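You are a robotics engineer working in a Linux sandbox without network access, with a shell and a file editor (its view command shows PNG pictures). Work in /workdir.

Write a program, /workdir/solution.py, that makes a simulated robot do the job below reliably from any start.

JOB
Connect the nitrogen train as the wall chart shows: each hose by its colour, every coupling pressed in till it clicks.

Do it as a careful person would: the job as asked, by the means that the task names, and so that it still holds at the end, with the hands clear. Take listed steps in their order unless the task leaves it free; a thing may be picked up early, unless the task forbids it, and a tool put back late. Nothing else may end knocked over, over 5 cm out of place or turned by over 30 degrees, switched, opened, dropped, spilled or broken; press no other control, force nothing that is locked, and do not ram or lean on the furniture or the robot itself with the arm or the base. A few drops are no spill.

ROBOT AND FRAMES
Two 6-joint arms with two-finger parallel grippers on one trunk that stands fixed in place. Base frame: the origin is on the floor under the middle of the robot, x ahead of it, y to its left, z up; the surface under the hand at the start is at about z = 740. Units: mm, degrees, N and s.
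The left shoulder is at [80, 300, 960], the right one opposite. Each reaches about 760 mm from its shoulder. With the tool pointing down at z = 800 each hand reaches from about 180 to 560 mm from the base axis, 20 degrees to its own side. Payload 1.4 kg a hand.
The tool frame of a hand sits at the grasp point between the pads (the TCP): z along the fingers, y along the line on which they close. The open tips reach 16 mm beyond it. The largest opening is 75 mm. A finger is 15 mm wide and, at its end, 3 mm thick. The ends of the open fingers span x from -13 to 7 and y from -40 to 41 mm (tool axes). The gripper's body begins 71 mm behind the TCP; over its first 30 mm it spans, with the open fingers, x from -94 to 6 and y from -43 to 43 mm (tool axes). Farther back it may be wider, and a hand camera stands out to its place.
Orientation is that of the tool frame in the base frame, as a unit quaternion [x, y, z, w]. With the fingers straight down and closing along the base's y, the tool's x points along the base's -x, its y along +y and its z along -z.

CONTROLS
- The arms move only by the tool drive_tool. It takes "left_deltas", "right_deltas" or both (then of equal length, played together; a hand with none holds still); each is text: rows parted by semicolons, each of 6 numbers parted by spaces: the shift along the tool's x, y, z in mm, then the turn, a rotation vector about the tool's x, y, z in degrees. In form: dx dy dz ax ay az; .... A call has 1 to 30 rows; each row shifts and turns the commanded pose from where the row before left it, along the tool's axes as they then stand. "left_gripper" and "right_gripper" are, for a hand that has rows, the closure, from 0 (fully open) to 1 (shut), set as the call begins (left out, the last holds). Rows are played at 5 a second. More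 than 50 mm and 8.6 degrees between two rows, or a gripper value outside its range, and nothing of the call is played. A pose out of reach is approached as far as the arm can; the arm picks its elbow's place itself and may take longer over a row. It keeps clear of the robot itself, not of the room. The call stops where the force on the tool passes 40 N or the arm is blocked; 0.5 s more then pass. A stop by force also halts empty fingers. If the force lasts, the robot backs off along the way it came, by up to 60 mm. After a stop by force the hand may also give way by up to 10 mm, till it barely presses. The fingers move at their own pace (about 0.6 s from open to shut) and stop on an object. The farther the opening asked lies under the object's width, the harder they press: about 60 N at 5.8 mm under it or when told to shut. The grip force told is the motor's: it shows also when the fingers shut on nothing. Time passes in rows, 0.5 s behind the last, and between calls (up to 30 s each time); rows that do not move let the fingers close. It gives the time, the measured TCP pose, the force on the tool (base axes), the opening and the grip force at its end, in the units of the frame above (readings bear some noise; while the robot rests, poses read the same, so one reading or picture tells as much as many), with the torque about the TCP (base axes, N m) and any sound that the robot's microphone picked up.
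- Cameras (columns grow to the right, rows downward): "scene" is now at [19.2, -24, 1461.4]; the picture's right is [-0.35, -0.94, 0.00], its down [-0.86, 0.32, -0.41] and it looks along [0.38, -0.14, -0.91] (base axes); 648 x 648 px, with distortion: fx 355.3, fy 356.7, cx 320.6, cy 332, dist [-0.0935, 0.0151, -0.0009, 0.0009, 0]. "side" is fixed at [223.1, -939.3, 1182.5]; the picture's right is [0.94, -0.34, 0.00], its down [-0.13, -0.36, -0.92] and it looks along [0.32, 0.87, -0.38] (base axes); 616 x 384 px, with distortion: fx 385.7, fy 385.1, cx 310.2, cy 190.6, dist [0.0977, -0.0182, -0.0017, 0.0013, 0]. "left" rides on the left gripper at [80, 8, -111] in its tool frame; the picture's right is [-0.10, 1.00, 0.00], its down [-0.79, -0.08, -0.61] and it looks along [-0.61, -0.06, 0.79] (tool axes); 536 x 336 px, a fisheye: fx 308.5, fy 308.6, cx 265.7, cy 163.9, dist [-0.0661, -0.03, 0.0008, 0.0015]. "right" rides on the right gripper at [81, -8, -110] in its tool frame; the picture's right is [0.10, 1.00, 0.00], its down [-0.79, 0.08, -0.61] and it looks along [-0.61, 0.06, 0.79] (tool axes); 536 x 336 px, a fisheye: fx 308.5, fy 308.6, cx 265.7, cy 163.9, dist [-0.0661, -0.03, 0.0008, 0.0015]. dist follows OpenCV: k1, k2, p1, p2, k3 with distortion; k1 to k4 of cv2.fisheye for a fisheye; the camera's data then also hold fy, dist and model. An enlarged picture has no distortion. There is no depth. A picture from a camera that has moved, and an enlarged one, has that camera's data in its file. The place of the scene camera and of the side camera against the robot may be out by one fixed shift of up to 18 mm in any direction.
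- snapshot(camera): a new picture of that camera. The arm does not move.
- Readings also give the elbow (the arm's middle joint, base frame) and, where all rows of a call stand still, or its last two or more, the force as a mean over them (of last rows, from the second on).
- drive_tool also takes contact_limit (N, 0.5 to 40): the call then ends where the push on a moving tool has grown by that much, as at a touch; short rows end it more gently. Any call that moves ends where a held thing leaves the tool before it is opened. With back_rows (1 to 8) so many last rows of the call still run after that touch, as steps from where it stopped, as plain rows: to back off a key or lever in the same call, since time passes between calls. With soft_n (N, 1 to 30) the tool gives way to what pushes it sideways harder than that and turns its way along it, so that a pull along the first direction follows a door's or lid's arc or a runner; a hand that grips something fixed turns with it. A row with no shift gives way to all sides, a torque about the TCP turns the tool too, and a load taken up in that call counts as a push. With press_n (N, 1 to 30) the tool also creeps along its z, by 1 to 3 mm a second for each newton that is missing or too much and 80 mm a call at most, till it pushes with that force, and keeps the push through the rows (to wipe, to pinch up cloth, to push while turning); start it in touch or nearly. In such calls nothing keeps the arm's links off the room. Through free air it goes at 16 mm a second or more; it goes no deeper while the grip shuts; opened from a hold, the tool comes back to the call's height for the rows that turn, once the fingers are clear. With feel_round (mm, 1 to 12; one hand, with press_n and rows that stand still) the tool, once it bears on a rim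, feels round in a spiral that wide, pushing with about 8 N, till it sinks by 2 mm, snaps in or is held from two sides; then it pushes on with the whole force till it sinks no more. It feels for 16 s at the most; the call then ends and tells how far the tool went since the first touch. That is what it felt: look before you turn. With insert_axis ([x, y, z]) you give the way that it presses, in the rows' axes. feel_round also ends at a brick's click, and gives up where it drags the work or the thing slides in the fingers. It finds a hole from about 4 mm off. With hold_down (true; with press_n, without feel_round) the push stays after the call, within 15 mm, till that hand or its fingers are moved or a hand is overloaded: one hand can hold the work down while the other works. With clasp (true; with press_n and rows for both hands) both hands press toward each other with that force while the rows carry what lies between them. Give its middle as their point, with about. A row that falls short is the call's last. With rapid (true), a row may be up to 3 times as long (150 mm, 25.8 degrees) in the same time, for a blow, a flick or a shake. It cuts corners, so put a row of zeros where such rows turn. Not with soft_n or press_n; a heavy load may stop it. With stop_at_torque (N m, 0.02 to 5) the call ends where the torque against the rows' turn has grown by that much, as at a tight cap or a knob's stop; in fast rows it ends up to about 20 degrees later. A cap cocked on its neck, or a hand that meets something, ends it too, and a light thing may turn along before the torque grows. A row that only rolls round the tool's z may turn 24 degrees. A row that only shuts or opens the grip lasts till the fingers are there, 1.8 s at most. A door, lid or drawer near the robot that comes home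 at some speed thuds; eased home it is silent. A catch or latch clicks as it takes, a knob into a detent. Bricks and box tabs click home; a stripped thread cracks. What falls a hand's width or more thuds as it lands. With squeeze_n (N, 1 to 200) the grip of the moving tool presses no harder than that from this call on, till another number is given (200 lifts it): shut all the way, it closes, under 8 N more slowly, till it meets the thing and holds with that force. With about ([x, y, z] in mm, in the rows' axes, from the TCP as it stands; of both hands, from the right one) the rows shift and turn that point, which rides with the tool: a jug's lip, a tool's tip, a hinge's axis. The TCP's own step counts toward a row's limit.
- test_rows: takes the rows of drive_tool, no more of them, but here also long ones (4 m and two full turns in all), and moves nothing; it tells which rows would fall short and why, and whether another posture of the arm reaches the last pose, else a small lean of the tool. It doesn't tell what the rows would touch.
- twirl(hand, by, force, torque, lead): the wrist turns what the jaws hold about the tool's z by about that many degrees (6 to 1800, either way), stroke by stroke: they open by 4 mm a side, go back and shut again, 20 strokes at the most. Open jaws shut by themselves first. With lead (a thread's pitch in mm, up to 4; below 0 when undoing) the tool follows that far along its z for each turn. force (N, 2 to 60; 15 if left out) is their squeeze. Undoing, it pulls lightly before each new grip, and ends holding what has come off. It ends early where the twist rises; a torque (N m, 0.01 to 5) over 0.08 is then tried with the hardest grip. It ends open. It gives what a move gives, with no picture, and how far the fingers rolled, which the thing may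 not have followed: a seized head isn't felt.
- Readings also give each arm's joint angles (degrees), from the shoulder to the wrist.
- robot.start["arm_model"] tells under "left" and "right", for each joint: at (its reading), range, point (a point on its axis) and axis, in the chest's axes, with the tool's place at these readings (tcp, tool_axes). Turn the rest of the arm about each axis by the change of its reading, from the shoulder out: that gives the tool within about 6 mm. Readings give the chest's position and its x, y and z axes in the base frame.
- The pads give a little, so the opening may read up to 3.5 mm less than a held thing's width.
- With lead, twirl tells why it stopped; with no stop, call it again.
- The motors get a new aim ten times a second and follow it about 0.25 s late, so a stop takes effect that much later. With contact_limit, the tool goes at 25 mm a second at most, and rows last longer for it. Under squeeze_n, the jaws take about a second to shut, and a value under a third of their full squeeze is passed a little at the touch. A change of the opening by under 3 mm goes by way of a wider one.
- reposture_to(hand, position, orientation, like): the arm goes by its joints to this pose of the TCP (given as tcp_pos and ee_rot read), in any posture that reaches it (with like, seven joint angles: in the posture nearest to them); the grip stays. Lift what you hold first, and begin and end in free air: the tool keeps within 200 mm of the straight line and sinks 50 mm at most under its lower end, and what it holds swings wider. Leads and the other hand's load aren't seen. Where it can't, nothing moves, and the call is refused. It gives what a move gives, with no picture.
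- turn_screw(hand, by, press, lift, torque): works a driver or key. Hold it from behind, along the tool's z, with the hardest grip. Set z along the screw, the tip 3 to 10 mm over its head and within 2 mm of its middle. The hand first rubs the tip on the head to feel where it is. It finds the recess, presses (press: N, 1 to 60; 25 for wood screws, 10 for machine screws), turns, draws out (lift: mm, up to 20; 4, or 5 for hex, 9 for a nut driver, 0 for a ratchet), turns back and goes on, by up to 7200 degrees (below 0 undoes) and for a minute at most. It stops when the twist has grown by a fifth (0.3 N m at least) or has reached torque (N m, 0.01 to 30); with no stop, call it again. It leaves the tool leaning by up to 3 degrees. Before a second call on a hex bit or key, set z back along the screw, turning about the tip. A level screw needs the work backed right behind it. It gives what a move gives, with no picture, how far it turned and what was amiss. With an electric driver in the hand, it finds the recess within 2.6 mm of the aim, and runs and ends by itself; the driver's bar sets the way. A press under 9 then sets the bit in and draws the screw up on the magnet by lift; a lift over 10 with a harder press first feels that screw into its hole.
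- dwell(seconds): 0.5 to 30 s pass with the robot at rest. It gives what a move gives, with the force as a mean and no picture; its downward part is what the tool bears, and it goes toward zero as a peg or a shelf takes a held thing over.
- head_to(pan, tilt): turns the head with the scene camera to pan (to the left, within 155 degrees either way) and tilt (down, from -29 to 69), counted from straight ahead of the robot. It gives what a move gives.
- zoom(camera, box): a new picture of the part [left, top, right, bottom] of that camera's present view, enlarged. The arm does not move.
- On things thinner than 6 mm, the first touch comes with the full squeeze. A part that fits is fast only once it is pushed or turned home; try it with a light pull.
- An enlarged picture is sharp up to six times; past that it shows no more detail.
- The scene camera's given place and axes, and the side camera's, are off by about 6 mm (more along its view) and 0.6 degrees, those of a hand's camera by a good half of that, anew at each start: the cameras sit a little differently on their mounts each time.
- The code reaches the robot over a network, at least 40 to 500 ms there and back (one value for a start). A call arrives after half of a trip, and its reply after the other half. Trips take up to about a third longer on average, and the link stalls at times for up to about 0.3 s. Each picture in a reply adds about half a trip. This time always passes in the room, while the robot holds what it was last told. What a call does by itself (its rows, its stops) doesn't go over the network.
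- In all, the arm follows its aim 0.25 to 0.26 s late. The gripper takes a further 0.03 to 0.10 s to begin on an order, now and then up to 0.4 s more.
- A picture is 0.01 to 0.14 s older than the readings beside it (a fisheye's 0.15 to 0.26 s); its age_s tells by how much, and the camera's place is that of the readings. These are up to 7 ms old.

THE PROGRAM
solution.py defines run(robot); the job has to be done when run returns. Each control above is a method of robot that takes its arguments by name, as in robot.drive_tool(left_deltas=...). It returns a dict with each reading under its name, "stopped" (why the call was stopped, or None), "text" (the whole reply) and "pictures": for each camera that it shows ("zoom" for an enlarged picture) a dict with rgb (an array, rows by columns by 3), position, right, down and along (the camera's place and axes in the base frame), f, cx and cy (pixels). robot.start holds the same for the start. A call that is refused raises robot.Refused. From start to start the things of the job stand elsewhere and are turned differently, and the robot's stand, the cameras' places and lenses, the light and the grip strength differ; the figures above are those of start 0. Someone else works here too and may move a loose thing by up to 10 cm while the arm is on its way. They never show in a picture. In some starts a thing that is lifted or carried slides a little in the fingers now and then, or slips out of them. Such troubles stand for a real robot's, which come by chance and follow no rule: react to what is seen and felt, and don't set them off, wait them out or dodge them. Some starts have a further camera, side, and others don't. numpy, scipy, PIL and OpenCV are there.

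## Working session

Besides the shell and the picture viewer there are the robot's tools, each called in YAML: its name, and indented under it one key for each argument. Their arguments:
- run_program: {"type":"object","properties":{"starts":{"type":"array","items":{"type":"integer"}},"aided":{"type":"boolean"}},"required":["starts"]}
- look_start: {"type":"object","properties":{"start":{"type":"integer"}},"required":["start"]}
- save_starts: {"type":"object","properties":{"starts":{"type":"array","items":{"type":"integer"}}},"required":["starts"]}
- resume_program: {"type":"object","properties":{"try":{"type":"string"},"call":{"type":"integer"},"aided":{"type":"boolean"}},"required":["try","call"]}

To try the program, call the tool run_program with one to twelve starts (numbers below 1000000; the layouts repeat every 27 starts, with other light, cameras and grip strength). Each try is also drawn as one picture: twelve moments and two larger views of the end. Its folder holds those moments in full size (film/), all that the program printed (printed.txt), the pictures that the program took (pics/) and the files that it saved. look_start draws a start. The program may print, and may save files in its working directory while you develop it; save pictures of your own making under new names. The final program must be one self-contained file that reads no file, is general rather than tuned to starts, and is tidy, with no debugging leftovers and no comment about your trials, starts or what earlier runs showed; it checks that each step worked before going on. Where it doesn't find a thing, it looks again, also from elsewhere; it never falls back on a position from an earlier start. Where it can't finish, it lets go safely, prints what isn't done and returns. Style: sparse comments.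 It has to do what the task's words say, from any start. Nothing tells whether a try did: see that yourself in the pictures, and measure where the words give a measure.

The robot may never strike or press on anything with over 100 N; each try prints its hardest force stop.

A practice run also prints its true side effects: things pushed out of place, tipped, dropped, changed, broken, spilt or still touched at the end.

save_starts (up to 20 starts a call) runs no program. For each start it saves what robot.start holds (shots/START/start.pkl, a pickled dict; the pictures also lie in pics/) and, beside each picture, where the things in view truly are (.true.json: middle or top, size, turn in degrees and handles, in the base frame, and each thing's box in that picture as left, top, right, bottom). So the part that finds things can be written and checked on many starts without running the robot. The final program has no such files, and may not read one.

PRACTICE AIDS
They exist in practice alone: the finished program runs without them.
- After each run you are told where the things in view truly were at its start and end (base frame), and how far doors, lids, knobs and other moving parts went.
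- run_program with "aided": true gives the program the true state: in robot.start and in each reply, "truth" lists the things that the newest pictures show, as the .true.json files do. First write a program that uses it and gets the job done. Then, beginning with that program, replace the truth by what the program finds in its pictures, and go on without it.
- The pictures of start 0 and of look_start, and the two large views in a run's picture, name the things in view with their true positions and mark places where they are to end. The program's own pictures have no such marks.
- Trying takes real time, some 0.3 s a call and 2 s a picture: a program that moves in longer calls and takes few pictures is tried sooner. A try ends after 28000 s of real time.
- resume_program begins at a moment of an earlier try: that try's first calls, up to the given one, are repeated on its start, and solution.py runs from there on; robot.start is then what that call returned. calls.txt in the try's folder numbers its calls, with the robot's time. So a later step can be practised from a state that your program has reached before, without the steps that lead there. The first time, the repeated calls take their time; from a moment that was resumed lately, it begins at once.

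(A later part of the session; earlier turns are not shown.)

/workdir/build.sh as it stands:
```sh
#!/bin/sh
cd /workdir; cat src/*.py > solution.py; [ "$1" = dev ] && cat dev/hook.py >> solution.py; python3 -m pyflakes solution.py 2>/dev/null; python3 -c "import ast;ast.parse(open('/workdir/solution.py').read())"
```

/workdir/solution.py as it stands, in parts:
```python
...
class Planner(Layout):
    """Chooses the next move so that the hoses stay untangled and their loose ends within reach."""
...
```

```bash
cd /workdir && cat src/g_plan.py
```

```text
class Planner(Layout):
    """Chooses the next move so that the hoses stay untangled and their loose ends within reach."""

    def __init__(self, bench, hoses, wanted, hands, tried, balked, laid):
        super().__init__(bench, hoses, wanted)
        self.hands, self.tried, self.balked = hands, tried, balked
        self.stalled = {colour: max(0, laid[colour] - 2) for colour in hoses}
        self.open = [colour for colour, hose in hoses.items() if hose.loose]
        self.over = {(a, b): [i for i, _ in hoses[a].crossings(hoses[b])] for a, b in permutations(hoses, 2)}

    def pairs(self, colour):
        """The loose ends of a hose, each with its port."""
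        return list(zip(self.hoses[colour].loose, (port for port in self.wanted[colour] if port not in self.taken)))

    def way(self, end, port):
        return np.array([flat(end.place), self.bench.apparent(self.row.before(port, 30)[:3, 3])])

    def crosses(self, end, way, hose):
        """How often an end that takes a way passes over a hose, or in front of its tips."""
        line = hose.line
        if end in hose.ends:
            line = line[hose.from_end(end) > 120]
        tips = [flat(other.place) + flat(self.row.inward) * np.array([30, 200]) for other in hose.loose if other is not end]
        return sum(len(meetings(way, part)) for part in [line, *tips])

    def hooked(self, end, port):
        """Whether this end will be carried over a hose that it runs under."""
        return any(self.over[colour, end.colour] and self.crosses(end, self.way(end, port), hose)
                   for colour, hose in self.hoses.items() if colour != end.colour)

    def room(self, end, port):
        """How far a port lies to this end's own side of its partner; with too little room the hose gets twisted."""
        hose = self.hoses[end.colour]
        return hose.side(end) * (self.row.y[port] - self.row.along(hose.partner(end).place))

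    def dragged(self, end, port):
        """About where the partner of this end will lie once this one is plugged in."""
        room = self.room(end, port)
        aside = -self.hoses[end.colour].side(end) * np.clip(room + 20, 80, 150)
        return flat(self.row.before(port, 60 if room > 150 else 40, aside=aside)[:3, 3])

    def arch(self, colour):
        """The line of a hose once it is plugged in."""
        if colour in self.hoses and not self.hoses[colour].loose:
            return flat(self.hoses[colour].points)
        a, b = self.row.y[list(self.wanted[colour])]
        angles = np.linspace(0, np.pi, 80)
        across, out = np.sign(np.cos(angles)) * np.abs(np.cos(angles)) ** 0.83, np.abs(np.sin(angles)) ** 0.83
        x, y = -37 - max(40, 219 - 0.51 * abs(a - b)) * out, (a + b + (a - b) * across) / 2
        return flat(apply(self.row.T, lifted(np.r_[a * 1j - 10, x + 1j * y, b * 1j - 10], 0)))

    def overhang(self, colour, places):
        """How much a hose, once plugged in, will hinder grasps at these places."""
        arch = self.arch(colour)
        free = np.minimum(np.abs(arch - arch[0]), np.abs(arch - arch[-1])) - 27
        return (np.maximum(32 - np.abs(places[:, None] - arch), 0) * stiffness(free + 15)).max(1)

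    def crowding(self, end, port, earlier):
        """The cost of dragging the partner of this end in among the legs and arches of earlier hoses."""
        ports = np.array([self.wanted[colour] for colour in earlier], int).reshape(-1, 2)
        legs = self.hoses[end.colour].side(end) * (self.row.y[port] - self.row.y[ports]) - 115
        return 20 * np.sum(np.abs(legs) < 45) + 45 * (np.sum(legs.prod(1) < 0) > 1)

    def hindrance(self, colour, earlier):
        """The cost of plugging a hose after the earlier ones and before the rest."""
        pairs, cost, hooks = self.pairs(colour), 0, Counter()
        for other in earlier:
            first, last = self.wanted[other]
            within = inside(self.arch(other), [flat(end.place) for end, _ in pairs], self.row.inward) > -10
            leaving = [port for (_, port), inner in zip(pairs, within) if inner and not first < port < last]
            hooks.update(leaving)
            cost += (15 if within.all() and len(leaving) == 1 else 60) * bool(leaving)
        starts = []
        for end, port in pairs:
            places = np.array([flat(end.place), self.dragged(end, port)])[:len(pairs)]
            starts.append((40 * hooks[port] + self.crowding(end, port, earlier)) * (len(pairs) - 1)
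                          + min(30, max(0, 40 - self.room(end, port)))
                          + sum(np.minimum(self.overhang(other, places), 60).sum() for other in earlier))
        for other in set(self.open) - earlier - {colour}:
            if self.over[other, colour]:
                cost += 15 + 80 * any(self.crosses(end, self.way(end, port), self.hoses[other]) for end, port in pairs)
        return cost + min(starts)

    def ranking(self):
        """For each open hose, the cost of the best order that begins with it."""
        @cache
        def rest(done):
            return {colour: self.hindrance(colour, done) + min(rest(done | {colour}).values(), default=0)
                    for colour in self.open if colour not in done}

        return rest(frozenset(self.hoses) - set(self.open))

    def for_plugging(self, end, port):
        hands = [hand for hand in self.hands if self.serves(hand, port)]
        stations = (SLEEVE, -6.0, 1.0) if end.score else ()
        return next(((grasp, port) for grasp in self.grasps(end, hands, stations, (TILT,), (0, 18, -18), self.tried)), None)

    def for_pressing(self, end):
        hands = [hand for hand in self.hands if self.serves(hand, end.port)]
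        hands.sort(key=lambda hand: -hand.sign * end.place[1])
        return Grasp(hands[0], end, SLEEVE, end.T @ shift(SLEEVE)) if hands else None

    def for_shifting(self, end, port, beside=None, loop=None):
        """A grasp, and a place from where the end is easier to plug in, or one inside the loop of another hose."""
        stations = ((SLEEVE, NUT) if end.score else ()) + (-26, -45)
        spots = self.spots(end, port, beside, loop)
        halfway = [nudged(end.T, gap(end.T, T) / 2) for T in spots[:8] if T[0, 3] - end.place[0] > 50]
        for goals in filter(None, (spots, halfway)):
            for grasp in islice(self.grasps(end, self.hands, stations, (TILT, 30, 15, 0), (0, 20, -20, 180), self.tried), 40):
                for T in goals:
                    if self.reaches(grasp.hand, T @ inv(grasp.held()), grasp.opening):
                        return grasp, T
        return None

    def hemmed_in(self, end):
        """Whether an end lies at the boxes, or under or close beside a hose."""
        others = np.concatenate([hose.points[mask] for hose, mask in self.apart_from(end, 0)])
        own = apply(end.T, [[station, 0, 0] for station in (-COLLAR, 6, TIP)])
        return self.row.ahead(end.place) < 55 or np.abs(flat(others)[:, None] - flat(own)).min() < 28

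    def for_drawing(self, end):
        """A grasp far back on the hose, and a goal that draws the end out of a tight place along its hose."""
        hose = self.hoses[end.colour]
        anchor = apply(hose.partner(end).T, [-COLLAR, 0, 0])
        for grasp in islice(self.grasps(end, self.hands, (-70, -100, -135, -170), (TILT, 30, 15, 0), (0, 180), self.tried), 12):
            frame = grasp.frame @ shift(-55)
            T = frame @ inv(grasp.frame) @ end.T
            if (np.linalg.norm(frame[:3, 3] - anchor) < HOSE_LENGTH + grasp.station - 25 and T[0, 3] > PLATFORM_X + 75
                    and self.reaches(grasp.hand, T @ inv(grasp.held()), grasp.opening)):
                return grasp, T
        return None

    def spots(self, end, port, beside, loop):
        """Places to lay an end at, the best first. They keep to its own side of its partner and of the port beside."""
        hose = self.hoses[end.colour]
        partner, stalled = hose.partner(end).place, self.stalled[end.colour]
        turns = (0, 20, -20) if loop is None else (0, 20, -20, 40, -40)
        frames = np.array([[*apply(self.row.T, [-ahead, self.row.along(end.place) + y, 0])[:2], self.row.yaw + turn]
                           for ahead in range(55, 200, 12) for y in range(-168, 170, 12) for turn in turns])
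        places, image = flat(frames), self.obstacles(end)
        way, y = np.abs(places - flat(end.place)), self.row.along(lifted(places, 0))
        cost = (self.clutter(image, frames - [3, 0, 0], TILT, 44) + 0.3 * np.abs(frames[:, 2] - self.row.yaw) + 0.25 * way
                + 0.5 * self.bench.sample(image, frames, patch((-40, TIP), (-8, 8), 2)).mean(1) * 1100
                + 0.08 * np.abs(places - flat(self.row.ports[port])) + (50 + 25 * stalled) * (way < 25 + 20 * (stalled % 5))
                + np.maximum(0, np.abs(places - flat(partner)) - 230)
                + 1.5 * np.maximum(0, 40 - hose.side(end) * (y - self.row.along(partner))))
        if beside is not None:
            cost += 3 * np.maximum(0, 55 - hose.side(end) * (y - self.row.y[beside]))
        if loop is None:
            cost += 2 * np.maximum(0, 370 - frames[:, 0])
            cost += sum(self.overhang(colour, places) * (0.3 if colour in self.open else 1)
                        for colour in self.hoses if colour != end.colour)
        else:
            along = np.exp(1j * np.radians(frames[:, 2]))
            depth = np.min([inside(loop.line, places + s * along, self.row.inward) for s in (-35, 0, TIP)], 0)
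            cost += 8 * np.maximum(0, 14 - depth) + 1000 * (depth < 0)
        order = np.argsort(cost)[:200]
        for i in order:
            way = np.array([flat(end.place), places[i]])
            cost[i] += 60 * sum(self.crosses(end, way, other) for other in self.hoses.values()
                                if other is not loop and not (other is hose and hose.upper_end() is end))
        hands = [hand for hand in self.hands if self.serves(hand, port)]
        spots = (level([*frames[i, :2], AXIS_Z], frames[i, 2]) for i in order[np.argsort(cost[order])] if cost[i] < 1000)
        return list(islice((T for T in spots if loop or any(self.reaches(hand, T @ shift(SLEEVE) @ holding(TILT), 32)
                                                            for hand in hands)), 25))

    def links(self):
        """The ends that are to be laid into another hose's loop, to free two hoses that are hooked into each other."""
        for a, b in permutations(self.hoses, 2):
            upper, lower = self.hoses[a], self.hoses[b]
            over, under = self.over[a, b], [i for _, i in lower.crossings(upper)]
            if len(over) == len(under) == 1 and len(upper.loose) == len(lower.loose) == 2:
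                for end, port in self.pairs(a):
                    lengths = upper.from_end(end)
                    if lengths[over[0]] < lengths[under[0]]:
                        yield lengths[over[0]], end, port, lower

    def threading(self, grasp, port):
        """Poses that lead a coupling nose first past its port, so that its hose runs through without hooking."""
        end = grasp.coupling
        if not (self.hooked(end, port) or grasp.sweep is not None):
            return []
        hose = self.hoses[end.colour]
        y, goal = self.row.along(end.place), self.row.y[port]
        slack = 285 - self.room(end, port) if len(hose.loose) == 1 else 15
        sign = np.sign(goal - y)
        if abs(goal - y) < 45:
            return []
        for beyond, turn in ((60, 62), (40, 62), (40, 50), (20, 50), (0, 40), (0, 25)):
            far = goal + sign * np.clip(slack, 0, beyond)
            poses = [level(apply(self.row.T, [-ahead, aside, CARRY_Z]), self.row.yaw + sign * turn)
                     for ahead, aside in ((np.clip(self.row.ahead(end.place), 75, 100), y + 25 * sign), (75, far))]
            if all(self.clearance(T @ inv(grasp.held()), 15) > 4 and grasp.hand.solve(T @ inv(grasp.held()), margin=4) is not None
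                   for T in poses):
                return poses
        return []

    def lift(self, grasp, z):
        """The poses by which a coupling comes out from under hanging hoses and up to a height."""
        poses = [grasp.tool(grasp.retreat, 4) @ grasp.held()]
        back = max(0, 65 - self.row.ahead(poses[0][:3, 3])) if z > PORT_Z else 0
        return poses + [nudged(poses[0], np.r_[(z - poses[0][2, 3]) * UP - back * self.row.inward, 0, 0, 0])]

    def route_to_port(self, grasp, port):
        return [*self.lift(grasp, CARRY_Z), *self.threading(grasp, port),
                self.row.before(port, 30, CARRY_Z - PORT_Z), self.row.before(port, 26, -6)]

    def route_to_spot(self, grasp, spot):
        way = np.linspace(flat(grasp.frame[:3, 3]), flat((spot @ inv(grasp.coupling.T) @ grasp.frame)[:3, 3]), 12)[:, None]
        hanging = np.concatenate([hose.points[mask & (hose.points[:, 2] >= 755)]
                                  for hose, mask in self.apart_from(grasp.coupling, grasp.station)])
        z = CARRY_Z if np.any(np.abs(way - flat(hanging)) < 35) else AXIS_Z + 24
        return [*self.lift(grasp, z), raised(spot, z - AXIS_Z), raised(spot, 2)]

    def options(self, colour):
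        """The cost of each way to go on with a hose, and the function that works it out."""
        hose, pairs = self.hoses[colour], self.pairs(colour)
        upper, weary = hose.upper_end(), 20 * self.stalled[colour]
        for (end, port), other in zip(pairs, pairs[::-1]):
            cost, twists = 0, False
            if len(pairs) == 2:
                place, room = np.array([self.dragged(end, port)]), self.room(end, port)
                cost = (80 * (upper not in (None, end)) + 70 * self.hooked(end, port) + 0.3 * np.clip(55 - room, 0, 200)
                        + 0.04 * abs(self.row.along(end.place) - self.row.y[port])
                        + sum(min(self.overhang(done, place)[0], 40) for done in self.hoses if done not in self.open))
                twists = room < 25
            # An end that rests on a hose is gripped askew, so it is better laid flat first.
            askew = 30 * self.balked[colour] + 50 * (end.place[2] > AXIS_Z + 15)
            yield cost + askew + 120 * twists, partial(self.for_plugging, end, port)
            if cramped := twists and upper is None:
                yield cost + weary + 25, partial(self.for_shifting, *other, beside=port)
            yield cost + weary + 35 + 130 * cramped, partial(self.for_shifting, end, port)
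            if self.hemmed_in(end):
                yield cost + weary + 70, partial(self.for_drawing, end)

    def best_move(self, colour):
        best, least = None, np.inf
        for cost, plan in sorted(self.options(colour), key=lambda option: option[0]):
            if cost - 5 < least and (move := plan()) and cost + move[0].cost < least:
                best, least = move, cost + move[0].cost
        return least, best

    def next_move(self, setbacks, dearest):
        """A grasp up to a cost and its goal, which is a port or a place on the bench; or None."""
        self.dearest = dearest
        for _, end, port, loop in sorted(self.links(), key=lambda link: link[0]):
            if setbacks[end.colour] < 1.5 and (move := self.for_shifting(end, port, loop=loop)):
                if not self.crosses(end, flat(np.array([end.place, move[1][:3, 3]])), self.hoses[end.colour]):
                    return move
        ranks = {colour: rank + 25 * max(0, setbacks[colour] - 1.5) + 100 * len(self.hoses[colour].loose)
                 for colour, rank in self.ranking().items()}
        best, least = None, np.inf
        for colour in sorted(ranks, key=ranks.get):
            if ranks[colour] < least:
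                cost, move = self.best_move(colour)
                if (total := ranks[colour] + 0.6 * max(0, cost - 50)) < least:
                    best, least = move, total
        return best
```

```bash
cd /workdir && cat src/h_job.py
```

```text
MOST_STEPS = 80
MISHAPS = (Trouble, ValueError, IndexError, cv2.error)  # An odd picture can also upset the numerics.


class Job:
    def __init__(self, robot):
        self.link = Link(robot)
        self.hands = [Hand(self.link, side) for side in ("left", "right")]
        self.row, self.whole, self.wanted = None, None, {}
        self.pressed, self.setbacks, self.balked, self.laid = Counter(), Counter(), Counter(), Counter()
        self.clicked, self.tried, self.doubted = set(), [], []

    def park(self, hand):
        if np.any(hand.aim != hand.within(hand.aim, 1)):
            hand.anchor()
        if np.abs(hand.aim - hand.rest).max() > 3:
            self.travel(hand, hand.rest)
        hand.anchor()

    def travel(self, hand, goal, **options):
        """Takes an empty hand through free air, by way of a drawn-in posture where the direct way is tight."""
        def room(q):
            points = apply(hand.tool(q), outline(40))
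            return min(np.min(self.row.ahead(points[points[:, 2] < 960]), initial=99), points[:, 2].min() - PORT_Z)

        start = hand.joints()
        hand.local = np.zeros(6)
        waypoints = [goal]
        if self.row is not None:
            least = min(room(start), room(goal), 30) - 2
            drawn_in = [np.r_[q[0], hand.rest[1:]] for q in (start, goal)]
            ways = [[goal], [drawn_in[1], goal], [drawn_in[0], goal], [*drawn_in, goal]]
            rooms = [min(room(q) for a, b in zip([start, *way], way) for q in np.linspace(a, b, 12)) for way in ways]
            waypoints = ways[int(np.argmax(np.minimum(rooms, least)))]
        path = [q for a, b in zip([start, *waypoints], waypoints) for q in hand.between(a, b, 38, 6.5)]
        hand.follow(path, 48, **options)

    def scene(self, points, half):
        """Enlarged scene pictures round the points, each about half millimetres to either side."""
        views = []
        for point in points:
            pixels = half * self.whole.f[0] / apply(inv(self.whole.T), point)[2]
            views.append(self.link.zoom("scene", self.whole, self.whole.project(point), pixels))
            views[-1].T[2, 3] += self.row.eye_lift if self.row else 0
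        return views

    def read_room(self):
        """Finds the ports and reads the chart, with the head turned elsewhere if need be."""
        for pan, tilt in ((-8, 58), (-8, 52), (-20, 60), (4, 60), (-14, 55), (-2, 55), (-8, 63)):
            self.link("head_to", pan=pan, tilt=tilt)
            self.whole, self.row = self.link.snapshot("scene"), None
            try:
                faces = self.scene([np.array([480.0, y, PORT_Z]) for y in (330, -60, -450)], 230)
                self.row = Row(faces)
                for view in faces:
                    view.T[2, 3] += self.row.eye_lift
                wall = self.scene([apply(self.row.T, [WALL, self.row.y.mean(), 1030])], 380)
                self.wanted = read_chart(wall, faces, self.row)
                return
            except MISHAPS as trouble:
                print(f"{trouble}; looking again")
        raise Trouble("the ports and the chart could not be read")

    def calibrate(self, hand):
        outer = self.row.ports[0 if hand.sign > 0 else -1, 1]
        hand.row, shots = self.row, []
        for extra in (0, 1, 2):
            for share, ahead, z, yaw, tilt in ((0.95, 185, 870, 10, 0), (0.85, 125, 860, 0, 30), (0.65, 95, 825, 30, 44),
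                                               (0.1, 95, 830, 0, 46), (0.25, 130, 850, -35, 35), (0.4, 180, 860, -10, 3),
                                               (0.7, 175, 840, -15, 0), (0.6, 90, 825, -30, 44)):
                place = [self.row.T[0, 3] - ahead - 8 * extra, share * outer + hand.sign * 22 * extra, z + 10 * extra]
                if (q := hand.solve(pose(attitude(hand.sign * yaw, tilt), place))) is not None:
                    with suppress(Trouble):
                        self.travel(hand, q, **{f"{hand.side}_gripper": 0})
                        shots.append((hand.joints(), hand.snapshot()))
            if hand.calibrate(shots):
                return self.park(hand)
        raise Trouble(f"the {hand.side} hand's camera could not be calibrated")

    def close_looks(self):
        """The bench as the hands' cameras show it from above."""
        benches = []
        for hand in self.hands:
            for share in (0.25, 0.75):
                y = self.row.y.mean() + hand.sign * share * np.ptp(self.row.y) / 2
                if (q := hand.solve(pose(attitude(0, 0), apply(self.row.T, [-190, y, 985])))) is not None:
                    self.travel(hand, q, **{f"{hand.side}_gripper": 0})
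                    benches.append(Bench([hand.snapshot()], self.row))
            self.park(hand)
        return benches

    def survey(self):
        """Looks at the bench and the ports with both hands out of the way, and from close by for a missing hose."""
        for hand in self.hands:
            self.park(hand)
        span = np.linspace(self.row.y[0] - 40, self.row.y[-1] + 40, 3)
        bench = Bench(self.scene([apply(self.row.T, [-120, y, AXIS_Z]) for y in span], 215), self.row)
        hoses, taken, close_looks = {}, set(), cache(self.close_looks)
        for colour, ports in self.wanted.items():
            seated = [end for port in ports
                      if (end := bench.in_port(port, colour)).score > (0.5 if port in self.clicked else 0.7)]
            taken.update(end.port for end in seated)
            if hose := Tracer(bench, colour).hose(seated) or max(
                    filter(None, (Tracer(other, colour).hose(seated) for other in close_looks())),
                    key=lambda hose: hose.score, default=None):
                hoses[colour] = hose
        for hose, (T, seen) in product(hoses.values(), self.doubted):
            for end in hose.loose:
                if not end.checked and end.colour == seen.colour and np.abs(gap(T, end.T)).max() < 5:
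                    end.checked = True
                    hose.correct(end, seen.T if seen.score > 0.8 else end.T)
        self.clicked &= taken
        return Planner(bench, hoses, self.wanted, self.hands, self.tried, self.balked, self.laid)

    def confirm(self, grasp):
        """Checks with the hand's camera that a coupling lies as surveyed. If not, the next survey takes up the finding."""
        end = grasp.coupling
        if end.port is None and end.score and not end.checked:
            seen = end.seen_in(grasp.hand.zoom(end.place, 70), self.whole.T[:3, 3])
            if seen.score < 0.5 or np.any(np.abs(gap(np.eye(4), inv(end.T) @ seen.T)[[0, 1, 2, 5]]) > [7, 4, 5, 10]):
                self.doubted.append((end.T, seen))
                return False
        self.doubted.clear()
        return True

    def pick(self, grasp):
        """Takes hold of a coupling or its hose. Returns False if the bench needs another look first."""
        hand, T = grasp.hand, grasp.tool()
        opening = grasp.opening if grasp.sweep is None else 1.5
        back = max(0, 55 - self.row.ahead(T[:3, 3])) * self.row.inward
        if (above := hand.solve(nudged(T, np.r_[55 * UP - back, 0, 0, 0]), margin=0)) is None:
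            raise Trouble(f"the {hand.side} arm can't reach the {grasp.coupling.colour} coupling")
        self.park(next(other for other in self.hands if other is not hand))
        self.travel(hand, above, **{f"{hand.side}_gripper": 1 - grasp.opening / 75})
        hand.locate()
        if not self.confirm(grasp):
            return False
        if grasp.sweep is not None:
            hand.move(grasp.tool(grasp.sweep, 52), step=15, **{f"{hand.side}_gripper": 1 - opening / 75})
            hand.move(grasp.tool(grasp.sweep, 17), raised(T, 17), step=7)
            hand.grip(grasp.opening)
        hand.move(raised(T, 14), step=15)
        if hand.settle(raised(T, 13), [2.5, 2, 3], APEX)[2] > 12:
            raise Trouble(f"the {hand.side} hand met something on its way down")
        hand.move(raised(T, 0.7), step=3)
        if np.any(np.abs(hand.settle(T, [2.5, 2.5, 1.2], APEX, tries=5)) > ([9, 6, 9] if grasp.on_hose() else [6, 6, 3.5])):
            raise Trouble(f"the fingers did not get down beside the {grasp.coupling.colour} coupling")
        width = hand.grip(0, squeeze_n=20 if grasp.on_hose() else 200)
        if not (2 < width < 11 if grasp.on_hose() else 11 < width < 18.5):
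            raise Trouble(f"the fingers missed the {grasp.coupling.colour} coupling")
        return True

    def carry(self, grasp, poses):
        held = inv(grasp.held())
        grasp.hand.haul([T @ held for T in poses], min(6 + 3 * self.setbacks[grasp.coupling.colour], 12))

    def plug(self, grasp, port, route, last):
        held = grasp.held()
        if last:
            # The hose of a second end comes down from its port and lifts the coupling's rear.
            held = held @ pose(rot([0, 3, 0]), [0, 0, 1.0])
        self.carry(grasp, route)
        if not Insertion(grasp.hand, held, port).seek():
            self.balked[grasp.coupling.colour] += 1
            grasp.hand.move(*(T @ inv(grasp.held()) for T in route[::-1]), raised(grasp.tool(), 3), step=17)
            raise Trouble(f"the {grasp.coupling.colour} coupling did not click")
        self.clicked.add(port)
        self.balked[grasp.coupling.colour] = self.laid[grasp.coupling.colour] = 0

    def press_in(self, grasp):
        """Presses home a coupling that sticks in its port."""
        port = grasp.coupling.port
        insertion = Insertion(grasp.hand, grasp.held(), port)
        insertion.offset = insertion.off_axis()
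        self.link.sounds.clear()
        insertion.press_home(3, PUSHES[:1] if port in self.clicked else PUSHES)
        if self.link.heard("snap", "click"):
            self.clicked.add(port)

    def release(self, hand, opening):
        with suppress(Trouble):
            hand.aim_here()
        with suppress(Trouble):
            hand.grip(opening)
        with suppress(Trouble):
            T = hand.tool()
            hand.move(nudged(T, np.r_[max(0, PORT_Z + 65 - T[2, 3]) * UP - 12 * self.row.inward, 0, 0, 0]), step=15)

    def presses(self, end):
        """How often a coupling in a port is to be pressed. All get a last press, since a tug can draw one back."""
        if end.port not in self.clicked:
            return 4
        return 0 if self.undone() else 3 if self.row.depth(end.T) < 9.3 else 1

    def step(self, planner):
        """Presses couplings home or makes one move. Returns False if there is nothing to do."""
        seated = sorted((end for hose in planner.hoses.values() for end in hose.ends if end.port is not None),
                        key=lambda end: end.port)
        if grasps := [grasp for end in seated
                      if self.pressed[end.port] < self.presses(end) and (grasp := planner.for_pressing(end))]:
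            for grasp in grasps:
                self.pressed[grasp.coupling.port] += 1
                self.perform(grasp, self.press_in)
            return True
        if not (move := planner.next_move(self.setbacks, 150) or planner.next_move(self.setbacks, 400)):
            return False
        grasp, goal = move
        if np.ndim(goal):
            return self.perform(grasp, self.lay, planner.route_to_spot(grasp, goal))
        last = len(planner.hoses[grasp.coupling.colour].loose) == 1
        return self.perform(grasp, self.plug, goal, planner.route_to_port(grasp, goal), last)

    def lay(self, grasp, route):
        self.carry(grasp, route)
        self.tried.append(grasp)
        self.laid[grasp.coupling.colour] += 1
        self.setbacks[grasp.coupling.colour] += 0.5
        self.balked[grasp.coupling.colour] = 0

    def perform(self, grasp, action, *arguments):
        try:
            if not self.pick(grasp):
                return True
            action(grasp, *arguments)
        except Trouble as trouble:
            print(f"{trouble}; trying again")
            self.setbacks[grasp.coupling.colour] += 1
            self.tried.append(grasp)
        self.release(grasp.hand, grasp.opening)
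        return True

    def prepare(self):
        for hand in self.hands:
            self.park(hand)
        self.read_room()
        for hand in self.hands:
            self.calibrate(hand)
        return True

    def attempt(self, task):
        """What the task returns, or None if it meets with a mishap."""
        try:
            return task()
        except MISHAPS as trouble:
            print(f"{trouble}; drawing back")
            self.draw_back()
            return None

    def work(self):
        if not any(self.attempt(self.prepare) for _ in range(3)):
            return
        idle = 0
        for _ in range(MOST_STEPS):
            idle = idle + 1 if self.attempt(lambda: self.step(self.survey())) is False else 0
            if idle > 2 or idle and not self.undone():
                return
        self.attempt(self.survey)

    def draw_back(self):
        """Opens the hands and parks them."""
        for hand in self.hands:
            if self.row is not None and hand.tool()[2, 3] < PORT_Z + 50:
                self.release(hand, 30)
            with suppress(*MISHAPS):
                self.park(hand)

    def undone(self):
        return [colour for colour, ports in self.wanted.items() if not self.clicked.issuperset(ports)]


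def run(robot):
    job = Job(robot)
    job.work()
    job.draw_back()
    if not job.wanted:
        print("Not done: no hose is connected.")
    elif job.undone():
        print("Not done: these hoses are not fully connected:", ", ".join(job.undone()))
    else:
        print("Done: every coupling has clicked into the port that the chart names.")
```

```bash
cd /workdir && cp -r src dev/src_v7 && cat > dev/x11.py <<'EOF'


# ---- dev experiment: blue is plugged wrong end first ----
MOST_STEPS = 36
_fp = Planner.for_plugging
def _wrong(self, end, port):
    if end.colour == 'blue' and len(self.hoses['blue'].loose) == 2:
        port = [p for p in self.wanted['blue'] if p != port][0]
    return _fp(self, end, port)
Planner.for_plugging = _wrong
EOF
./build.sh dev && cat dev/x11.py >> solution.py && python3 -c "import ast;ast.parse(open('/workdir/solution.py').read())"
```

```text
(no output)
```

run_program:
  starts: [1019,584,1021,567]
  aided: true

```text
start 1019: the program ran to its end; ended at 1019 s after 546 calls; force stops 0; side effects: none; picture: runs/050_start1019/film.png
truly, at the start (base frame, mm): blue hose middle [397.0, 27.0, 743.0]; blue coupling middle [501.0, 29.0, 747.0], turned -103.0 degrees; blue coupling middle [491.0, -20.0, 747.0], turned -103.0 degrees; red hose middle [419.0, 177.0, 743.0]; red coupling middle [493.0, 252.0, 747.0], turned -59.0 degrees; red coupling middle [519.0, 209.0, 747.0], turned -59.0 degrees; yellow hose middle [362.0, -237.0, 745.0]; yellow coupling middle [456.0, -254.0, 747.0], turned -116.0 degrees; yellow coupling middle [455.0, -296.0, 747.0], turned -112.0 degrees; green hose middle [418.0, -162.0, 746.0]; green coupling middle [496.0, -90.0, 747.0], turned -59.0 degrees; green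 coupling middle [512.0, -126.0, 748.0], turned -56.0 degrees; black hose middle [326.0, -416.0, 743.0]; black coupling middle [420.0, -369.0, 747.0], turned -77.0 degrees; black coupling middle [431.0, -418.0, 747.0], turned -77.0 degrees
truly, at the end (base frame, mm): blue hose middle [472.0, 187.0, 764.0]; blue coupling middle [548.0, 103.0, 782.0], turned -90.0 degrees; blue coupling middle [548.0, 263.0, 782.0], turned -89.0 degrees; red hose middle [457.0, 101.0, 769.0]; red coupling middle [548.0, 211.0, 782.0], turned -88.0 degrees; red coupling middle [548.0, -6.0, 782.0], turned -90.0 degrees; yellow hose middle [457.0, -167.0, 766.0]; yellow coupling middle [548.0, -59.0, 782.0], turned -89.0 degrees; yellow coupling middle [548.0, -276.0, 782.0], turned -91.0 degrees; green hose middle [453.0, -232.0, 766.0]; green coupling middle [548.0, -142.0, 782.0], turned -90.0 degrees; green coupling middle [548.0, -328.0, 782.0], turned -91.0 degrees; black hose middle [461.0, -316.0, 770.0]; black coupling middle [548.0, -194.0, 782.0], turned -88.0 degrees; black coupling middle [548.0, -437.0, 782.0], turned -92.0 degrees; funnel middle [40.0, 740.0, 962.0], turned -160.0 degrees
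clicked 10 setbacks {'green': 0.5} steps 21 real 1965

start 584: the program ran to its end; ended at 923 s after 635 calls; force stops 0; side effects: none; picture: runs/050_start584/film.png
truly, at the start (base frame, mm): blue hose middle [331.0, 63.0, 743.0]; blue coupling middle [433.0, 86.0, 747.0], turned -91.0 degrees; blue coupling middle [432.0, 36.0, 747.0], turned -91.0 degrees; red hose middle [348.0, 283.0, 743.0]; red coupling middle [451.0, 304.0, 747.0], turned -92.0 degrees; red coupling middle [449.0, 254.0, 747.0], turned -92.0 degrees; yellow hose middle [338.0, -154.0, 746.0]; yellow coupling middle [435.0, -144.0, 748.0], turned -97.0 degrees; yellow coupling middle [441.0, -170.0, 747.0], turned -87.0 degrees; green hose middle [297.0, -128.0, 745.0]; green coupling middle [356.0, -37.0, 747.0], turned -44.0 degrees; green coupling middle [368.0, -67.0, 747.0], turned -34.0 degrees; black hose middle [242.0, -373.0, 743.0]; black coupling middle [322.0, -305.0, 747.0], turned -63.0 degrees; black coupling middle [344.0, -349.0, 747.0], turned -63.0 degrees
truly, at the end (base frame, mm): blue hose middle [422.0, 236.0, 764.0]; blue coupling middle [498.0, 153.0, 782.0], turned -91.0 degrees; blue coupling middle [498.0, 313.0, 782.0], turned -89.0 degrees; red hose middle [407.0, 150.0, 769.0]; red coupling middle [498.0, 261.0, 782.0], turned -88.0 degrees; red coupling middle [498.0, 44.0, 782.0], turned -90.0 degrees; yellow hose middle [406.0, -117.0, 770.0]; yellow coupling middle [498.0, -9.0, 782.0], turned -89.0 degrees; yellow coupling middle [498.0, -226.0, 782.0], turned -91.0 degrees; green hose middle [404.0, -187.0, 762.0]; green coupling middle [498.0, -92.0, 782.0], turned -90.0 degrees; green coupling middle [498.0,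 -278.0, 782.0], turned -91.0 degrees; black hose middle [412.0, -265.0, 768.0]; black coupling middle [498.0, -144.0, 782.0], turned -89.0 degrees; black coupling middle [498.0, -387.0, 782.0], turned -91.0 degrees
clicked 10 setbacks {'yellow': 1.5, 'green': 2.5} steps 28 real 1943

start 1021: the program ran to its end; ended at 729 s after 526 calls; force stops 0; side effects: none; picture: runs/050_start1021/film.png
truly, at the start (base frame, mm): blue hose middle [324.0, 136.0, 743.0]; blue coupling middle [416.0, 187.0, 747.0], turned -75.0 degrees; blue coupling middle [429.0, 138.0, 747.0], turned -75.0 degrees; red hose middle [367.0, 234.0, 743.0]; red coupling middle [450.0, 288.0, 747.0], turned -60.0 degrees; red coupling middle [475.0, 245.0, 747.0], turned -60.0 degrees; yellow hose middle [350.0, -126.0, 747.0]; yellow coupling middle [452.0, -114.0, 747.0], turned -97.0 degrees; yellow coupling middle [450.0, -166.0, 747.0], turned -99.0 degrees; green hose middle [376.0, -30.0, 745.0]; green coupling middle [482.0, -4.0, 747.0], turned -87.0 degrees; green coupling middle [473.0, -50.0, 748.0], turned -87.0 degrees; black hose middle [321.0, -204.0, 745.0]; black coupling middle [430.0, -220.0, 748.0], turned -112.0 degrees; black coupling middle [393.0, -288.0, 747.0], turned -125.0 degrees
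truly, at the end (base frame, mm): blue hose middle [412.0, 279.0, 775.0]; blue coupling middle [498.0, 203.0, 782.0], turned -91.0 degrees; blue coupling middle [498.0, 363.0, 782.0], turned -88.0 degrees; red hose middle [409.0, 210.0, 762.0]; red coupling middle [498.0, 311.0, 782.0], turned -89.0 degrees; red coupling middle [498.0, 94.0, 781.0], turned -92.0 degrees; yellow hose middle [407.0, -67.0, 765.0]; yellow coupling middle [498.0, 41.0, 782.0], turned -88.0 degrees; yellow coupling middle [498.0, -176.0, 782.0], turned -91.0 degrees; green hose middle [402.0, -133.0, 770.0]; green coupling middle [498.0, -42.0, 782.0], turned -89.0 degrees; green coupling middle [498.0, -228.0, 782.0], turned -91.0 degrees; black hose middle [412.0, -217.0, 768.0]; black coupling middle [498.0, -94.0, 782.0], turned -88.0 degrees; black coupling middle [498.0, -337.0, 782.0], turned -91.0 degrees
clicked 10 setbacks {'black': 0.5, 'green': 1.5, 'blue': 0.5} steps 25 real 1492

start 567: the program ran to its end; ended at 801 s after 480 calls; force stops 0; side effects: none; picture: runs/050_start567/film.png
truly, at the start (base frame, mm): blue hose middle [230.0, 51.0, 743.0]; blue coupling middle [332.0, 77.0, 747.0], turned -90.0 degrees; blue coupling middle [332.0, 27.0, 747.0], turned -89.0 degrees; red hose middle [329.0, 166.0, 743.0]; red coupling middle [434.0, 165.0, 747.0], turned -105.0 degrees; red coupling middle [421.0, 116.0, 747.0], turned -105.0 degrees; yellow hose middle [261.0, -318.0, 743.0]; yellow coupling middle [346.0, -256.0, 747.0], turned -68.0 degrees; yellow coupling middle [364.0, -303.0, 747.0], turned -68.0 degrees; green hose middle [301.0, -46.0, 743.0]; green coupling middle [404.0, -68.0, 747.0], turned -116.0 degrees; green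 coupling middle [381.0, -113.0, 747.0], turned -116.0 degrees; black hose middle [287.0, -476.0, 743.0]; black coupling middle [366.0, -407.0, 747.0], turned -63.0 degrees; black coupling middle [389.0, -452.0, 747.0], turned -62.0 degrees
truly, at the end (base frame, mm): blue hose middle [364.0, 131.0, 770.0]; blue coupling middle [448.0, 53.0, 782.0], turned -91.0 degrees; blue coupling middle [448.0, 213.0, 782.0], turned -89.0 degrees; red hose middle [358.0, 58.0, 766.0]; red coupling middle [448.0, 161.0, 782.0], turned -89.0 degrees; red coupling middle [448.0, -56.0, 782.0], turned -91.0 degrees; yellow hose middle [357.0, -219.0, 767.0]; yellow coupling middle [448.0, -109.0, 782.0], turned -89.0 degrees; yellow coupling middle [448.0, -326.0, 782.0], turned -91.0 degrees; green hose middle [353.0, -285.0, 764.0]; green coupling middle [448.0, -192.0, 782.0], turned -90.0 degrees; green coupling middle [448.0, -378.0, 782.0], turned -90.0 degrees; black hose middle [361.0, -366.0, 771.0]; black coupling middle [448.0, -244.0, 782.0], turned -88.0 degrees; black coupling middle [448.0, -487.0, 782.0], turned -91.0 degrees; funnel middle [-60.0, 690.0, 962.0], turned -160.0 degrees
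clicked 10 setbacks {'blue': 0.5, 'red': 1} steps 22 real 1482
```

```bash
cd /workdir && ./build.sh && cp solution.py dev/solution_051.py && md5sum solution.py && for s in 1019 584; do echo == $s; grep -E "SURVEY|LAY|PLUG|trying|!|TRUE|Done|Not done|drawing" runs/050_start$s/log.txt | cut -c1-170; done
```

```text
c55fd8ed6020e594b39bb4ec9f33719e  solution.py
== 1019
[47 78s] SURVEY 1 red(70,11,34) red(44,-31,32) yel(107,-489,-24) yel(109,-532,-20) gre(68,-330,32) gre(53,-366,36) blu(63,-207,-10) blu(74,-256,-14) bla(147,-608,12) bla(
[47 78s] LAY right green(53,-366,36) st-3 tilt44 turn0 open32 cost-3 sweep None retreat (0,0) route 4
[66 114s] SURVEY 2 red(70,11,34) red(44,-31,32) yel(105,-492,-22) yel(109,-532,-18) gre(67,-353,40) gre(48,-522,-18) blu(63,-207,-12) blu(74,-256,-14) bla(147,-608,14) bl
[66 114s] PLUG right yellow(105,-492,-22) st-3 tilt44 turn0 open32 cost-5 sweep None retreat (0,0) 4 False route 4
[91 164s] SURVEY 3 red(70,11,34) red(44,-31,32) yel(112,-505,-74) gre(66,-355,34) gre(45,-482,-8) blu(63,-207,-10) blu(74,-256,-14) bla(147,-608,12) bla(136,-657,12) 4:12
[91 164s] PLUG right yellow(112,-505,-74) st-3 tilt44 turn0 open32 cost-6 sweep None retreat (0,0) 7 True route 4
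[133 239s] SURVEY 4 red(70,11,34) red(44,-31,32) gre(66,-355,34) gre(45,-482,-10) blu(63,-207,-12) blu(74,-256,-14) bla(147,-608,12) bla(136,-657,12) 4:12.5 7:12.5 
[133 239s] PLUG left blue(63,-207,-12) st-3 tilt44 turn0 open32 cost-0 sweep None retreat (0,0) 2 False route 4
[157 288s] SURVEY 5 red(70,11,34) red(44,-31,32) gre(66,-355,34) gre(45,-482,-10) blu(72,-250,-40) bla(147,-608,12) bla(136,-657,12) 4:12.5 7:12.5 2:12.0 
[157 288s] PLUG left blue(72,-250,-40) st-3 tilt44 turn0 open32 cost0 sweep None retreat (0,0) 0 True route 4
[182 339s] SURVEY 6 red(70,11,34) red(44,-31,32) gre(67,-355,34) gre(45,-482,-10) bla(147,-608,12) bla(136,-657,12) 4:12.5 7:12.5 2:12.0 0:11.5 
[182 339s] PLUG right green(67,-355,34) st-3 tilt44 turn0 open32 cost-0 sweep None retreat (0,0) 5 False route 4
[206 385s] SURVEY 7 red(70,11,34) red(44,-31,32) gre(45,-477,-22) bla(147,-608,12) bla(136,-657,12) 4:12.5 7:12.5 5:11.5 2:12.0 0:11.5 
[206 385s] PLUG right green(45,-477,-22) st-3 tilt44 turn0 open32 cost-5 sweep None retreat (0,0) 8 True route 6
[266 492s] SURVEY 8 red(70,11,34) red(44,-31,32) bla(147,-608,14) bla(136,-657,12) 4:12.5 7:12.5 5:11.5 8:11.0 2:12.0 0:11.5 
[266 492s] PLUG right black(136,-657,12) st-3 tilt44 turn0 open32 cost-9 sweep None retreat (0,0) 9 False route 4
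[291 537s] SURVEY 9 red(70,11,34) red(44,-31,32) bla(103,-576,42) 4:12.5 7:12.5 5:11.5 8:11.0 2:12.0 0:11.5 9:11.5 
[291 537s] PLUG right black(103,-576,42) st-6 tilt44 turn0 open32 cost1 sweep (0,0) retreat (-25,0) 6 True route 6
[322 595s] SURVEY 10 red(70,11,34) red(44,-31,32) 4:12.5 7:12.5 5:11.5 8:11.0 2:12.0 0:11.5 6:12.0 9:13.0 
[322 595s] PLUG left red(44,-31,32) st-3 tilt44 turn0 open32 cost-4 sweep None retreat (0,0) 3 False route 6
[380 704s] SURVEY 11 red(69,-50,56) 3:11.5 4:12.5 7:12.5 5:11.5 8:11.0 0:12.0 2:12.0 6:12.0 9:12.5 
[380 704s] PLUG left red(69,-50,56) st-3 tilt44 turn0 open32 cost1 sweep (0,0) retreat (0,0) 1 True route 4
[433 798s] SURVEY 12  1:12.5 3:12.0 4:12.0 7:12.5 5:11.5 8:11.0 2:12.0 0:11.5 6:12.0 9:13.0 
[433 798s] TRUE 548 548 548 548 548 548 548 548 548 548
[546 1017s] SURVEY 13  1:12.5 3:12.0 4:12.5 7:12.0 5:12.0 8:11.5 0:11.5 2:12.0 6:12.5 9:12.5 
[546 1017s] TRUE 548 548 548 548 548 548 548 548 548 548
Done: every coupling has clicked into the port that the chart names.
== 584
[47 56s] SURVEY 1 red(65,15,-4) red(67,-35,-4) yel(79,-431,-6) yel(75,-458,4) gre(158,-329,48) gre(144,-359,54) blu(82,-202,-2) blu(83,-251,-2) bla(195,-595,28) bla(172,-
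[47 56s] LAY right yellow(79,-431,-6) st-3 tilt44 turn0 open25 cost3 sweep None retreat (0,0) route 4
[62 80s] SURVEY 2 red(65,15,-4) red(67,-35,-4) yel(52,-319,12) yel(65,-454,-22) gre(159,-331,42) gre(138,-344,56) blu(82,-202,-2) blu(83,-251,-2) bla(195,-595,28) bla(172
[62 80s] LAY right green(138,-344,56) st-26 tilt44 turn0 open22 cost8 sweep None retreat (0,0) route 4
[77 103s] SURVEY 3 red(65,15,-4) red(67,-35,-4) yel(54,-318,8) yel(71,-445,-32) gre(157,-331,18) gre(135,-370,16) blu(82,-202,-2) blu(83,-251,-2) bla(195,-595,30) bla(172
[77 103s] LAY right green(135,-370,16) st-3 tilt44 turn0 open32 cost-2 sweep None retreat (0,0) route 4
[94 126s] SURVEY 4 red(65,15,-4) red(67,-35,-4) yel(53,-319,6) yel(71,-445,-32) gre(155,-329,16) gre(111,-378,10) blu(82,-202,-2) blu(83,-251,-2) bla(195,-595,28) bla(172
[94 126s] LAY right green(111,-378,10) st-3 tilt44 turn0 open32 cost-2 sweep None retreat (0,0) route 4
[110 149s] SURVEY 5 red(65,15,-4) red(67,-35,-4) yel(49,-320,4) yel(71,-445,-32) gre(152,-316,26) gre(91,-385,10) blu(82,-202,-2) blu(83,-251,-2) bla(195,-595,28) bla(172
[110 149s] LAY right yellow(49,-320,4) st-3 tilt44 turn0 open32 cost-1 sweep None retreat (0,0) route 4
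[125 174s] SURVEY 6 red(65,15,-4) red(67,-35,-4) yel(75,-317,8) yel(71,-440,-30) gre(156,-306,38) gre(98,-377,20) blu(82,-202,-2) blu(83,-251,-2) bla(195,-595,28) bla(172
[125 174s] PLUG left blue(82,-202,-2) st-3 tilt44 turn0 open32 cost-2 sweep None retreat (0,0) 2 False route 4
[149 212s] SURVEY 7 red(65,15,-4) red(67,-35,-4) yel(75,-317,8) yel(72,-440,-30) gre(156,-306,38) gre(98,-377,20) blu(77,-243,-36) bla(195,-595,28) bla(172,-640,28) 2:12.
[149 212s] PLUG left blue(77,-243,-36) st-3 tilt44 turn0 open32 cost-1 sweep None retreat (0,0) 0 True route 4
[175 251s] SURVEY 8 red(67,15,-4) red(67,-35,-4) yel(75,-317,8) yel(71,-440,-30) gre(156,-306,38) gre(98,-377,20) bla(195,-595,28) bla(172,-640,28) 2:12.0 0:12.0 
[175 251s] LAY right green(98,-377,20) st-3 tilt15 turn0 open32 cost2 sweep None retreat (0,0) route 4
[193 276s] SURVEY 9 red(67,15,-4) red(67,-35,-4) yel(75,-317,8) yel(72,-438,-28) gre(156,-306,38) gre(92,-472,-8) bla(195,-595,30) bla(172,-640,28) 2:12.0 0:12.0 
[193 276s] PLUG right black(172,-640,28) st1 tilt44 turn0 open32 cost-6 sweep None retreat (0,0) 9 False route 4
[218 314s] SURVEY 10 red(66,15,-4) red(67,-35,-4) yel(75,-317,8) yel(72,-438,-28) gre(156,-306,38) gre(92,-472,-8) bla(151,-559,72) 2:12.0 0:12.0 9:11.5 
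[218 314s] PLUG right black(151,-559,72) st-3 tilt44 turn0 open32 cost-6 sweep None retreat (0,0) 6 True route 4
[292 413s] SURVEY 11 red(67,15,-4) red(67,-35,-4) yel(75,-317,8) yel(73,-438,-28) gre(156,-306,38) gre(91,-471,-8) 2:12.0 0:12.0 6:11.0 9:12.0 
[292 413s] PLUG right green(91,-471,-8) st-3 tilt44 turn0 open32 cost0 sweep (0,0) retreat (0,0) 8 False route 6
[336 472s] SURVEY 12 red(67,15,-4) red(67,-35,-4) yel(71,-350,24) yel(65,-436,4) gre(150,-358,84) 8:12.0 2:12.0 0:12.0 6:12.0 9:12.0 
[336 472s] LAY right green(150,-358,84) st-26 tilt44 turn0 open22 cost8 sweep None retreat (0,0) route 4
[353 498s] SURVEY 13 red(67,15,-4) red(67,-35,-4) yel(87,-339,24) yel(65,-432,2) gre(118,-384,58) 8:12.0 2:12.0 0:12.0 6:12.0 9:12.0 
[353 498s] PLUG right green(118,-384,58) st-3 tilt44 turn0 open32 cost-2 sweep None retreat (0,0) 5 True route 4
[377 535s] SURVEY 14 red(67,15,-4) red(67,-35,-4) yel(87,-339,26) yel(55,-423,2) 5:11.0 8:12.0 2:12.0 0:12.0 6:12.0 9:12.0 
[377 535s] PLUG right yellow(87,-339,26) st-3 tilt44 turn0 open32 cost-1 sweep None retreat (0,0) 4 False route 4
[400 571s] SURVEY 15 red(66,15,-4) red(67,-35,-4) yel(52,-422,-28) 4:12.0 5:11.0 8:12.0 2:12.0 0:12.0 6:12.0 9:12.0 
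[400 571s] LAY right yellow(52,-422,-28) st-26 tilt44 turn0 open22 cost10 sweep None retreat (-30,0) route 4
[420 601s] SURVEY 16 red(67,15,-4) red(67,-35,-4) yel(80,-438,-48) 4:12.5 5:11.0 8:12.0 2:12.0 0:12.0 6:12.0 9:12.0 
[420 601s] PLUG right yellow(80,-438,-48) st-6 tilt44 turn0 open32 cost17 sweep (-16,0) retreat (-40,0) 7 True route 6
[452 652s] SURVEY 17 red(67,15,-4) red(67,-35,-4) 4:12.5 7:12.5 5:11.0 8:12.0 2:12.0 0:12.0 6:11.5 9:12.0 
[452 652s] PLUG left red(67,-35,-4) st-3 tilt44 turn0 open32 cost-1 sweep (0,0) retreat (0,0) 3 False route 6
[498 714s] SURVEY 18 red(72,-51,62) 3:12.0 4:12.5 7:12.5 5:11.5 8:12.0 2:12.0 0:12.0 6:11.5 9:12.0 
[498 714s] PLUG left red(72,-51,62) st-3 tilt44 turn0 open32 cost-1 sweep (0,0) retreat (0,0) 1 True route 4
[537 769s] SURVEY 19  1:12.5 3:12.0 4:12.5 7:12.5 5:11.0 8:12.0 2:12.0 0:12.0 6:11.5 9:12.0 
[537 769s] TRUE 498 498 498 498 498 498 498 498 498 498
[635 923s] SURVEY 20  1:12.5 3:12.0 4:12.5 7:12.0 5:11.5 8:12.0 2:12.0 0:12.0 6:11.5 9:12.0 
[635 923s] TRUE 498 498 498 498 498 498 498 498 498 498
Done: every coupling has clicked into the port that the chart names.
```

```bash
cd /workdir && for s in 1021 567; do echo == $s; grep -E "LAY|PLUG|trying|!|TRUE|Done|Not done|drawing" runs/050_start$s/log.txt | cut -c1-150; done
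```

```text
== 1021
[47 52s] LAY right black(86,-555,-21) st-3 tilt44 turn0 open32 cost-4 sweep None retreat (0,0) route 4
[67 76s] LAY right green(40,-388,1) st-3 tilt44 turn0 open32 cost-1 sweep None retreat (0,0) route 4
[83 104s] PLUG right yellow(167,-394,25) st-3 tilt44 turn0 open32 cost-1 sweep None retreat (0,0) 4 False route 4
[108 140s] PLUG right yellow(130,-487,-71) st1 tilt44 turn18 open36 cost10 sweep None retreat (0,0) 7 True route 4
[115 149s] PLUG right yellow(126,-494,-69) st-3 tilt44 turn0 open32 cost-3 sweep None retreat (0,0) 7 True route 4
[138 185s] PLUG right green(128,-366,1) st1 tilt44 turn0 open32 cost5 sweep (-0,0) retreat (0,0) 5 False route 4
[154 206s]   ! None stopped in row 3 (right hand): the held thing left the tool; the commanded pose is now the measured one []
the right arm: stopped in row 3 (right hand): the held thing left the tool; the commanded pose is now the measured one; trying again
[161 214s] PLUG left green(128,-378,-5) st1 tilt44 turn0 open32 cost11 sweep (-0,0) retreat (0,0) 5 False route 4
[194 260s] PLUG right green(57,-454,-21) st-3 tilt44 turn0 open32 cost-2 sweep None retreat (0,0) 8 True route 6
[231 313s] PLUG right black(125,-619,-37) st-3 tilt44 turn0 open32 cost-5 sweep None retreat (0,0) 9 False route 4
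[254 344s] PLUG right black(106,-527,61) st1 tilt44 turn0 open32 cost-1 sweep None retreat (-11,0) 6 True route 6
[280 382s] PLUG left red(64,-52,31) st-3 tilt44 turn0 open32 cost-6 sweep None retreat (0,0) 1 False route 4
[304 414s] PLUG left red(43,-86,-7) st-3 tilt44 turn0 open32 cost-5 sweep None retreat (0,0) 3 True route 4
[340 465s] LAY left blue(98,-153,15) st-3 tilt44 turn0 open32 cost-4 sweep None retreat (0,0) route 4
[354 483s] PLUG left blue(85,-195,-27) st-3 tilt44 turn0 open32 cost-3 sweep None retreat (0,0) 0 False route 6
[387 527s] PLUG left blue(166,94,77) st-3 tilt44 turn0 open32 cost-9 sweep None retreat (0,0) 2 True route 6
[422 576s] TRUE 498 498 498 497 498 498 498 498 498 498
[526 729s] TRUE 498 498 498 498 498 498 498 498 498 498
Done: every coupling has clicked into the port that the chart names.
== 567
[47 68s] PLUG right green(84,-299,-28) st-3 tilt44 turn0 open32 cost-2 sweep None retreat (0,0) 8 False route 4
[72 112s] PLUG right green(98,-409,50) st-3 tilt44 turn0 open32 cost-4 sweep None retreat (0,0) 5 True route 4
[96 153s] LAY left blue(135,-110,2) st-3 tilt15 turn0 open32 cost1 sweep None retreat (0,0) route 4
[113 183s] PLUG left blue(81,-96,0) st-3 tilt44 turn0 open32 cost-2 sweep None retreat (0,0) 2 False route 4
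[135 223s] PLUG left blue(64,-214,-28) st-3 tilt44 turn0 open32 cost0 sweep None retreat (0,0) 0 True route 4
[160 268s] PLUG left red(32,-21,-16) st-6 tilt44 turn0 open32 cost-3 sweep None retreat (0,0) 1 False route 4
[220 360s] PLUG left red(37,-78,-2) st-3 tilt44 turn0 open32 cost-3 sweep None retreat (0,0) 3 True route 6
[232 382s]   ! None stopped in row 1 (left hand): the held thing left the tool; the commanded pose is now the measured one []
the left arm: stopped in row 1 (left hand): the held thing left the tool; the commanded pose is now the measured one; trying again
[239 391s] PLUG left red(44,-70,-4) st-6 tilt44 turn0 open32 cost6 sweep None retreat (0,0) 3 True route 6
[274 450s] PLUG right yellow(102,-492,22) st-3 tilt44 turn0 open32 cost-6 sweep None retreat (0,0) 7 False route 4
[298 488s] PLUG right yellow(82,-419,38) st-3 tilt44 turn0 open32 cost-4 sweep None retreat (0,0) 4 True route 6
[325 534s] PLUG right black(78,-642,24) st-3 tilt44 turn0 open32 cost-9 sweep None retreat (0,0) 9 False route 4
[348 570s] PLUG right black(85,-585,34) st-3 tilt44 turn0 open32 cost-2 sweep (0,0) retreat (-16,0) 6 True route 6
[378 622s] TRUE 448 448 448 448 448 448 448 448 448 448
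[480 800s] TRUE 448 448 448 448 448 448 448 448 448 448
Done: every coupling has clicked into the port that the chart names.
```

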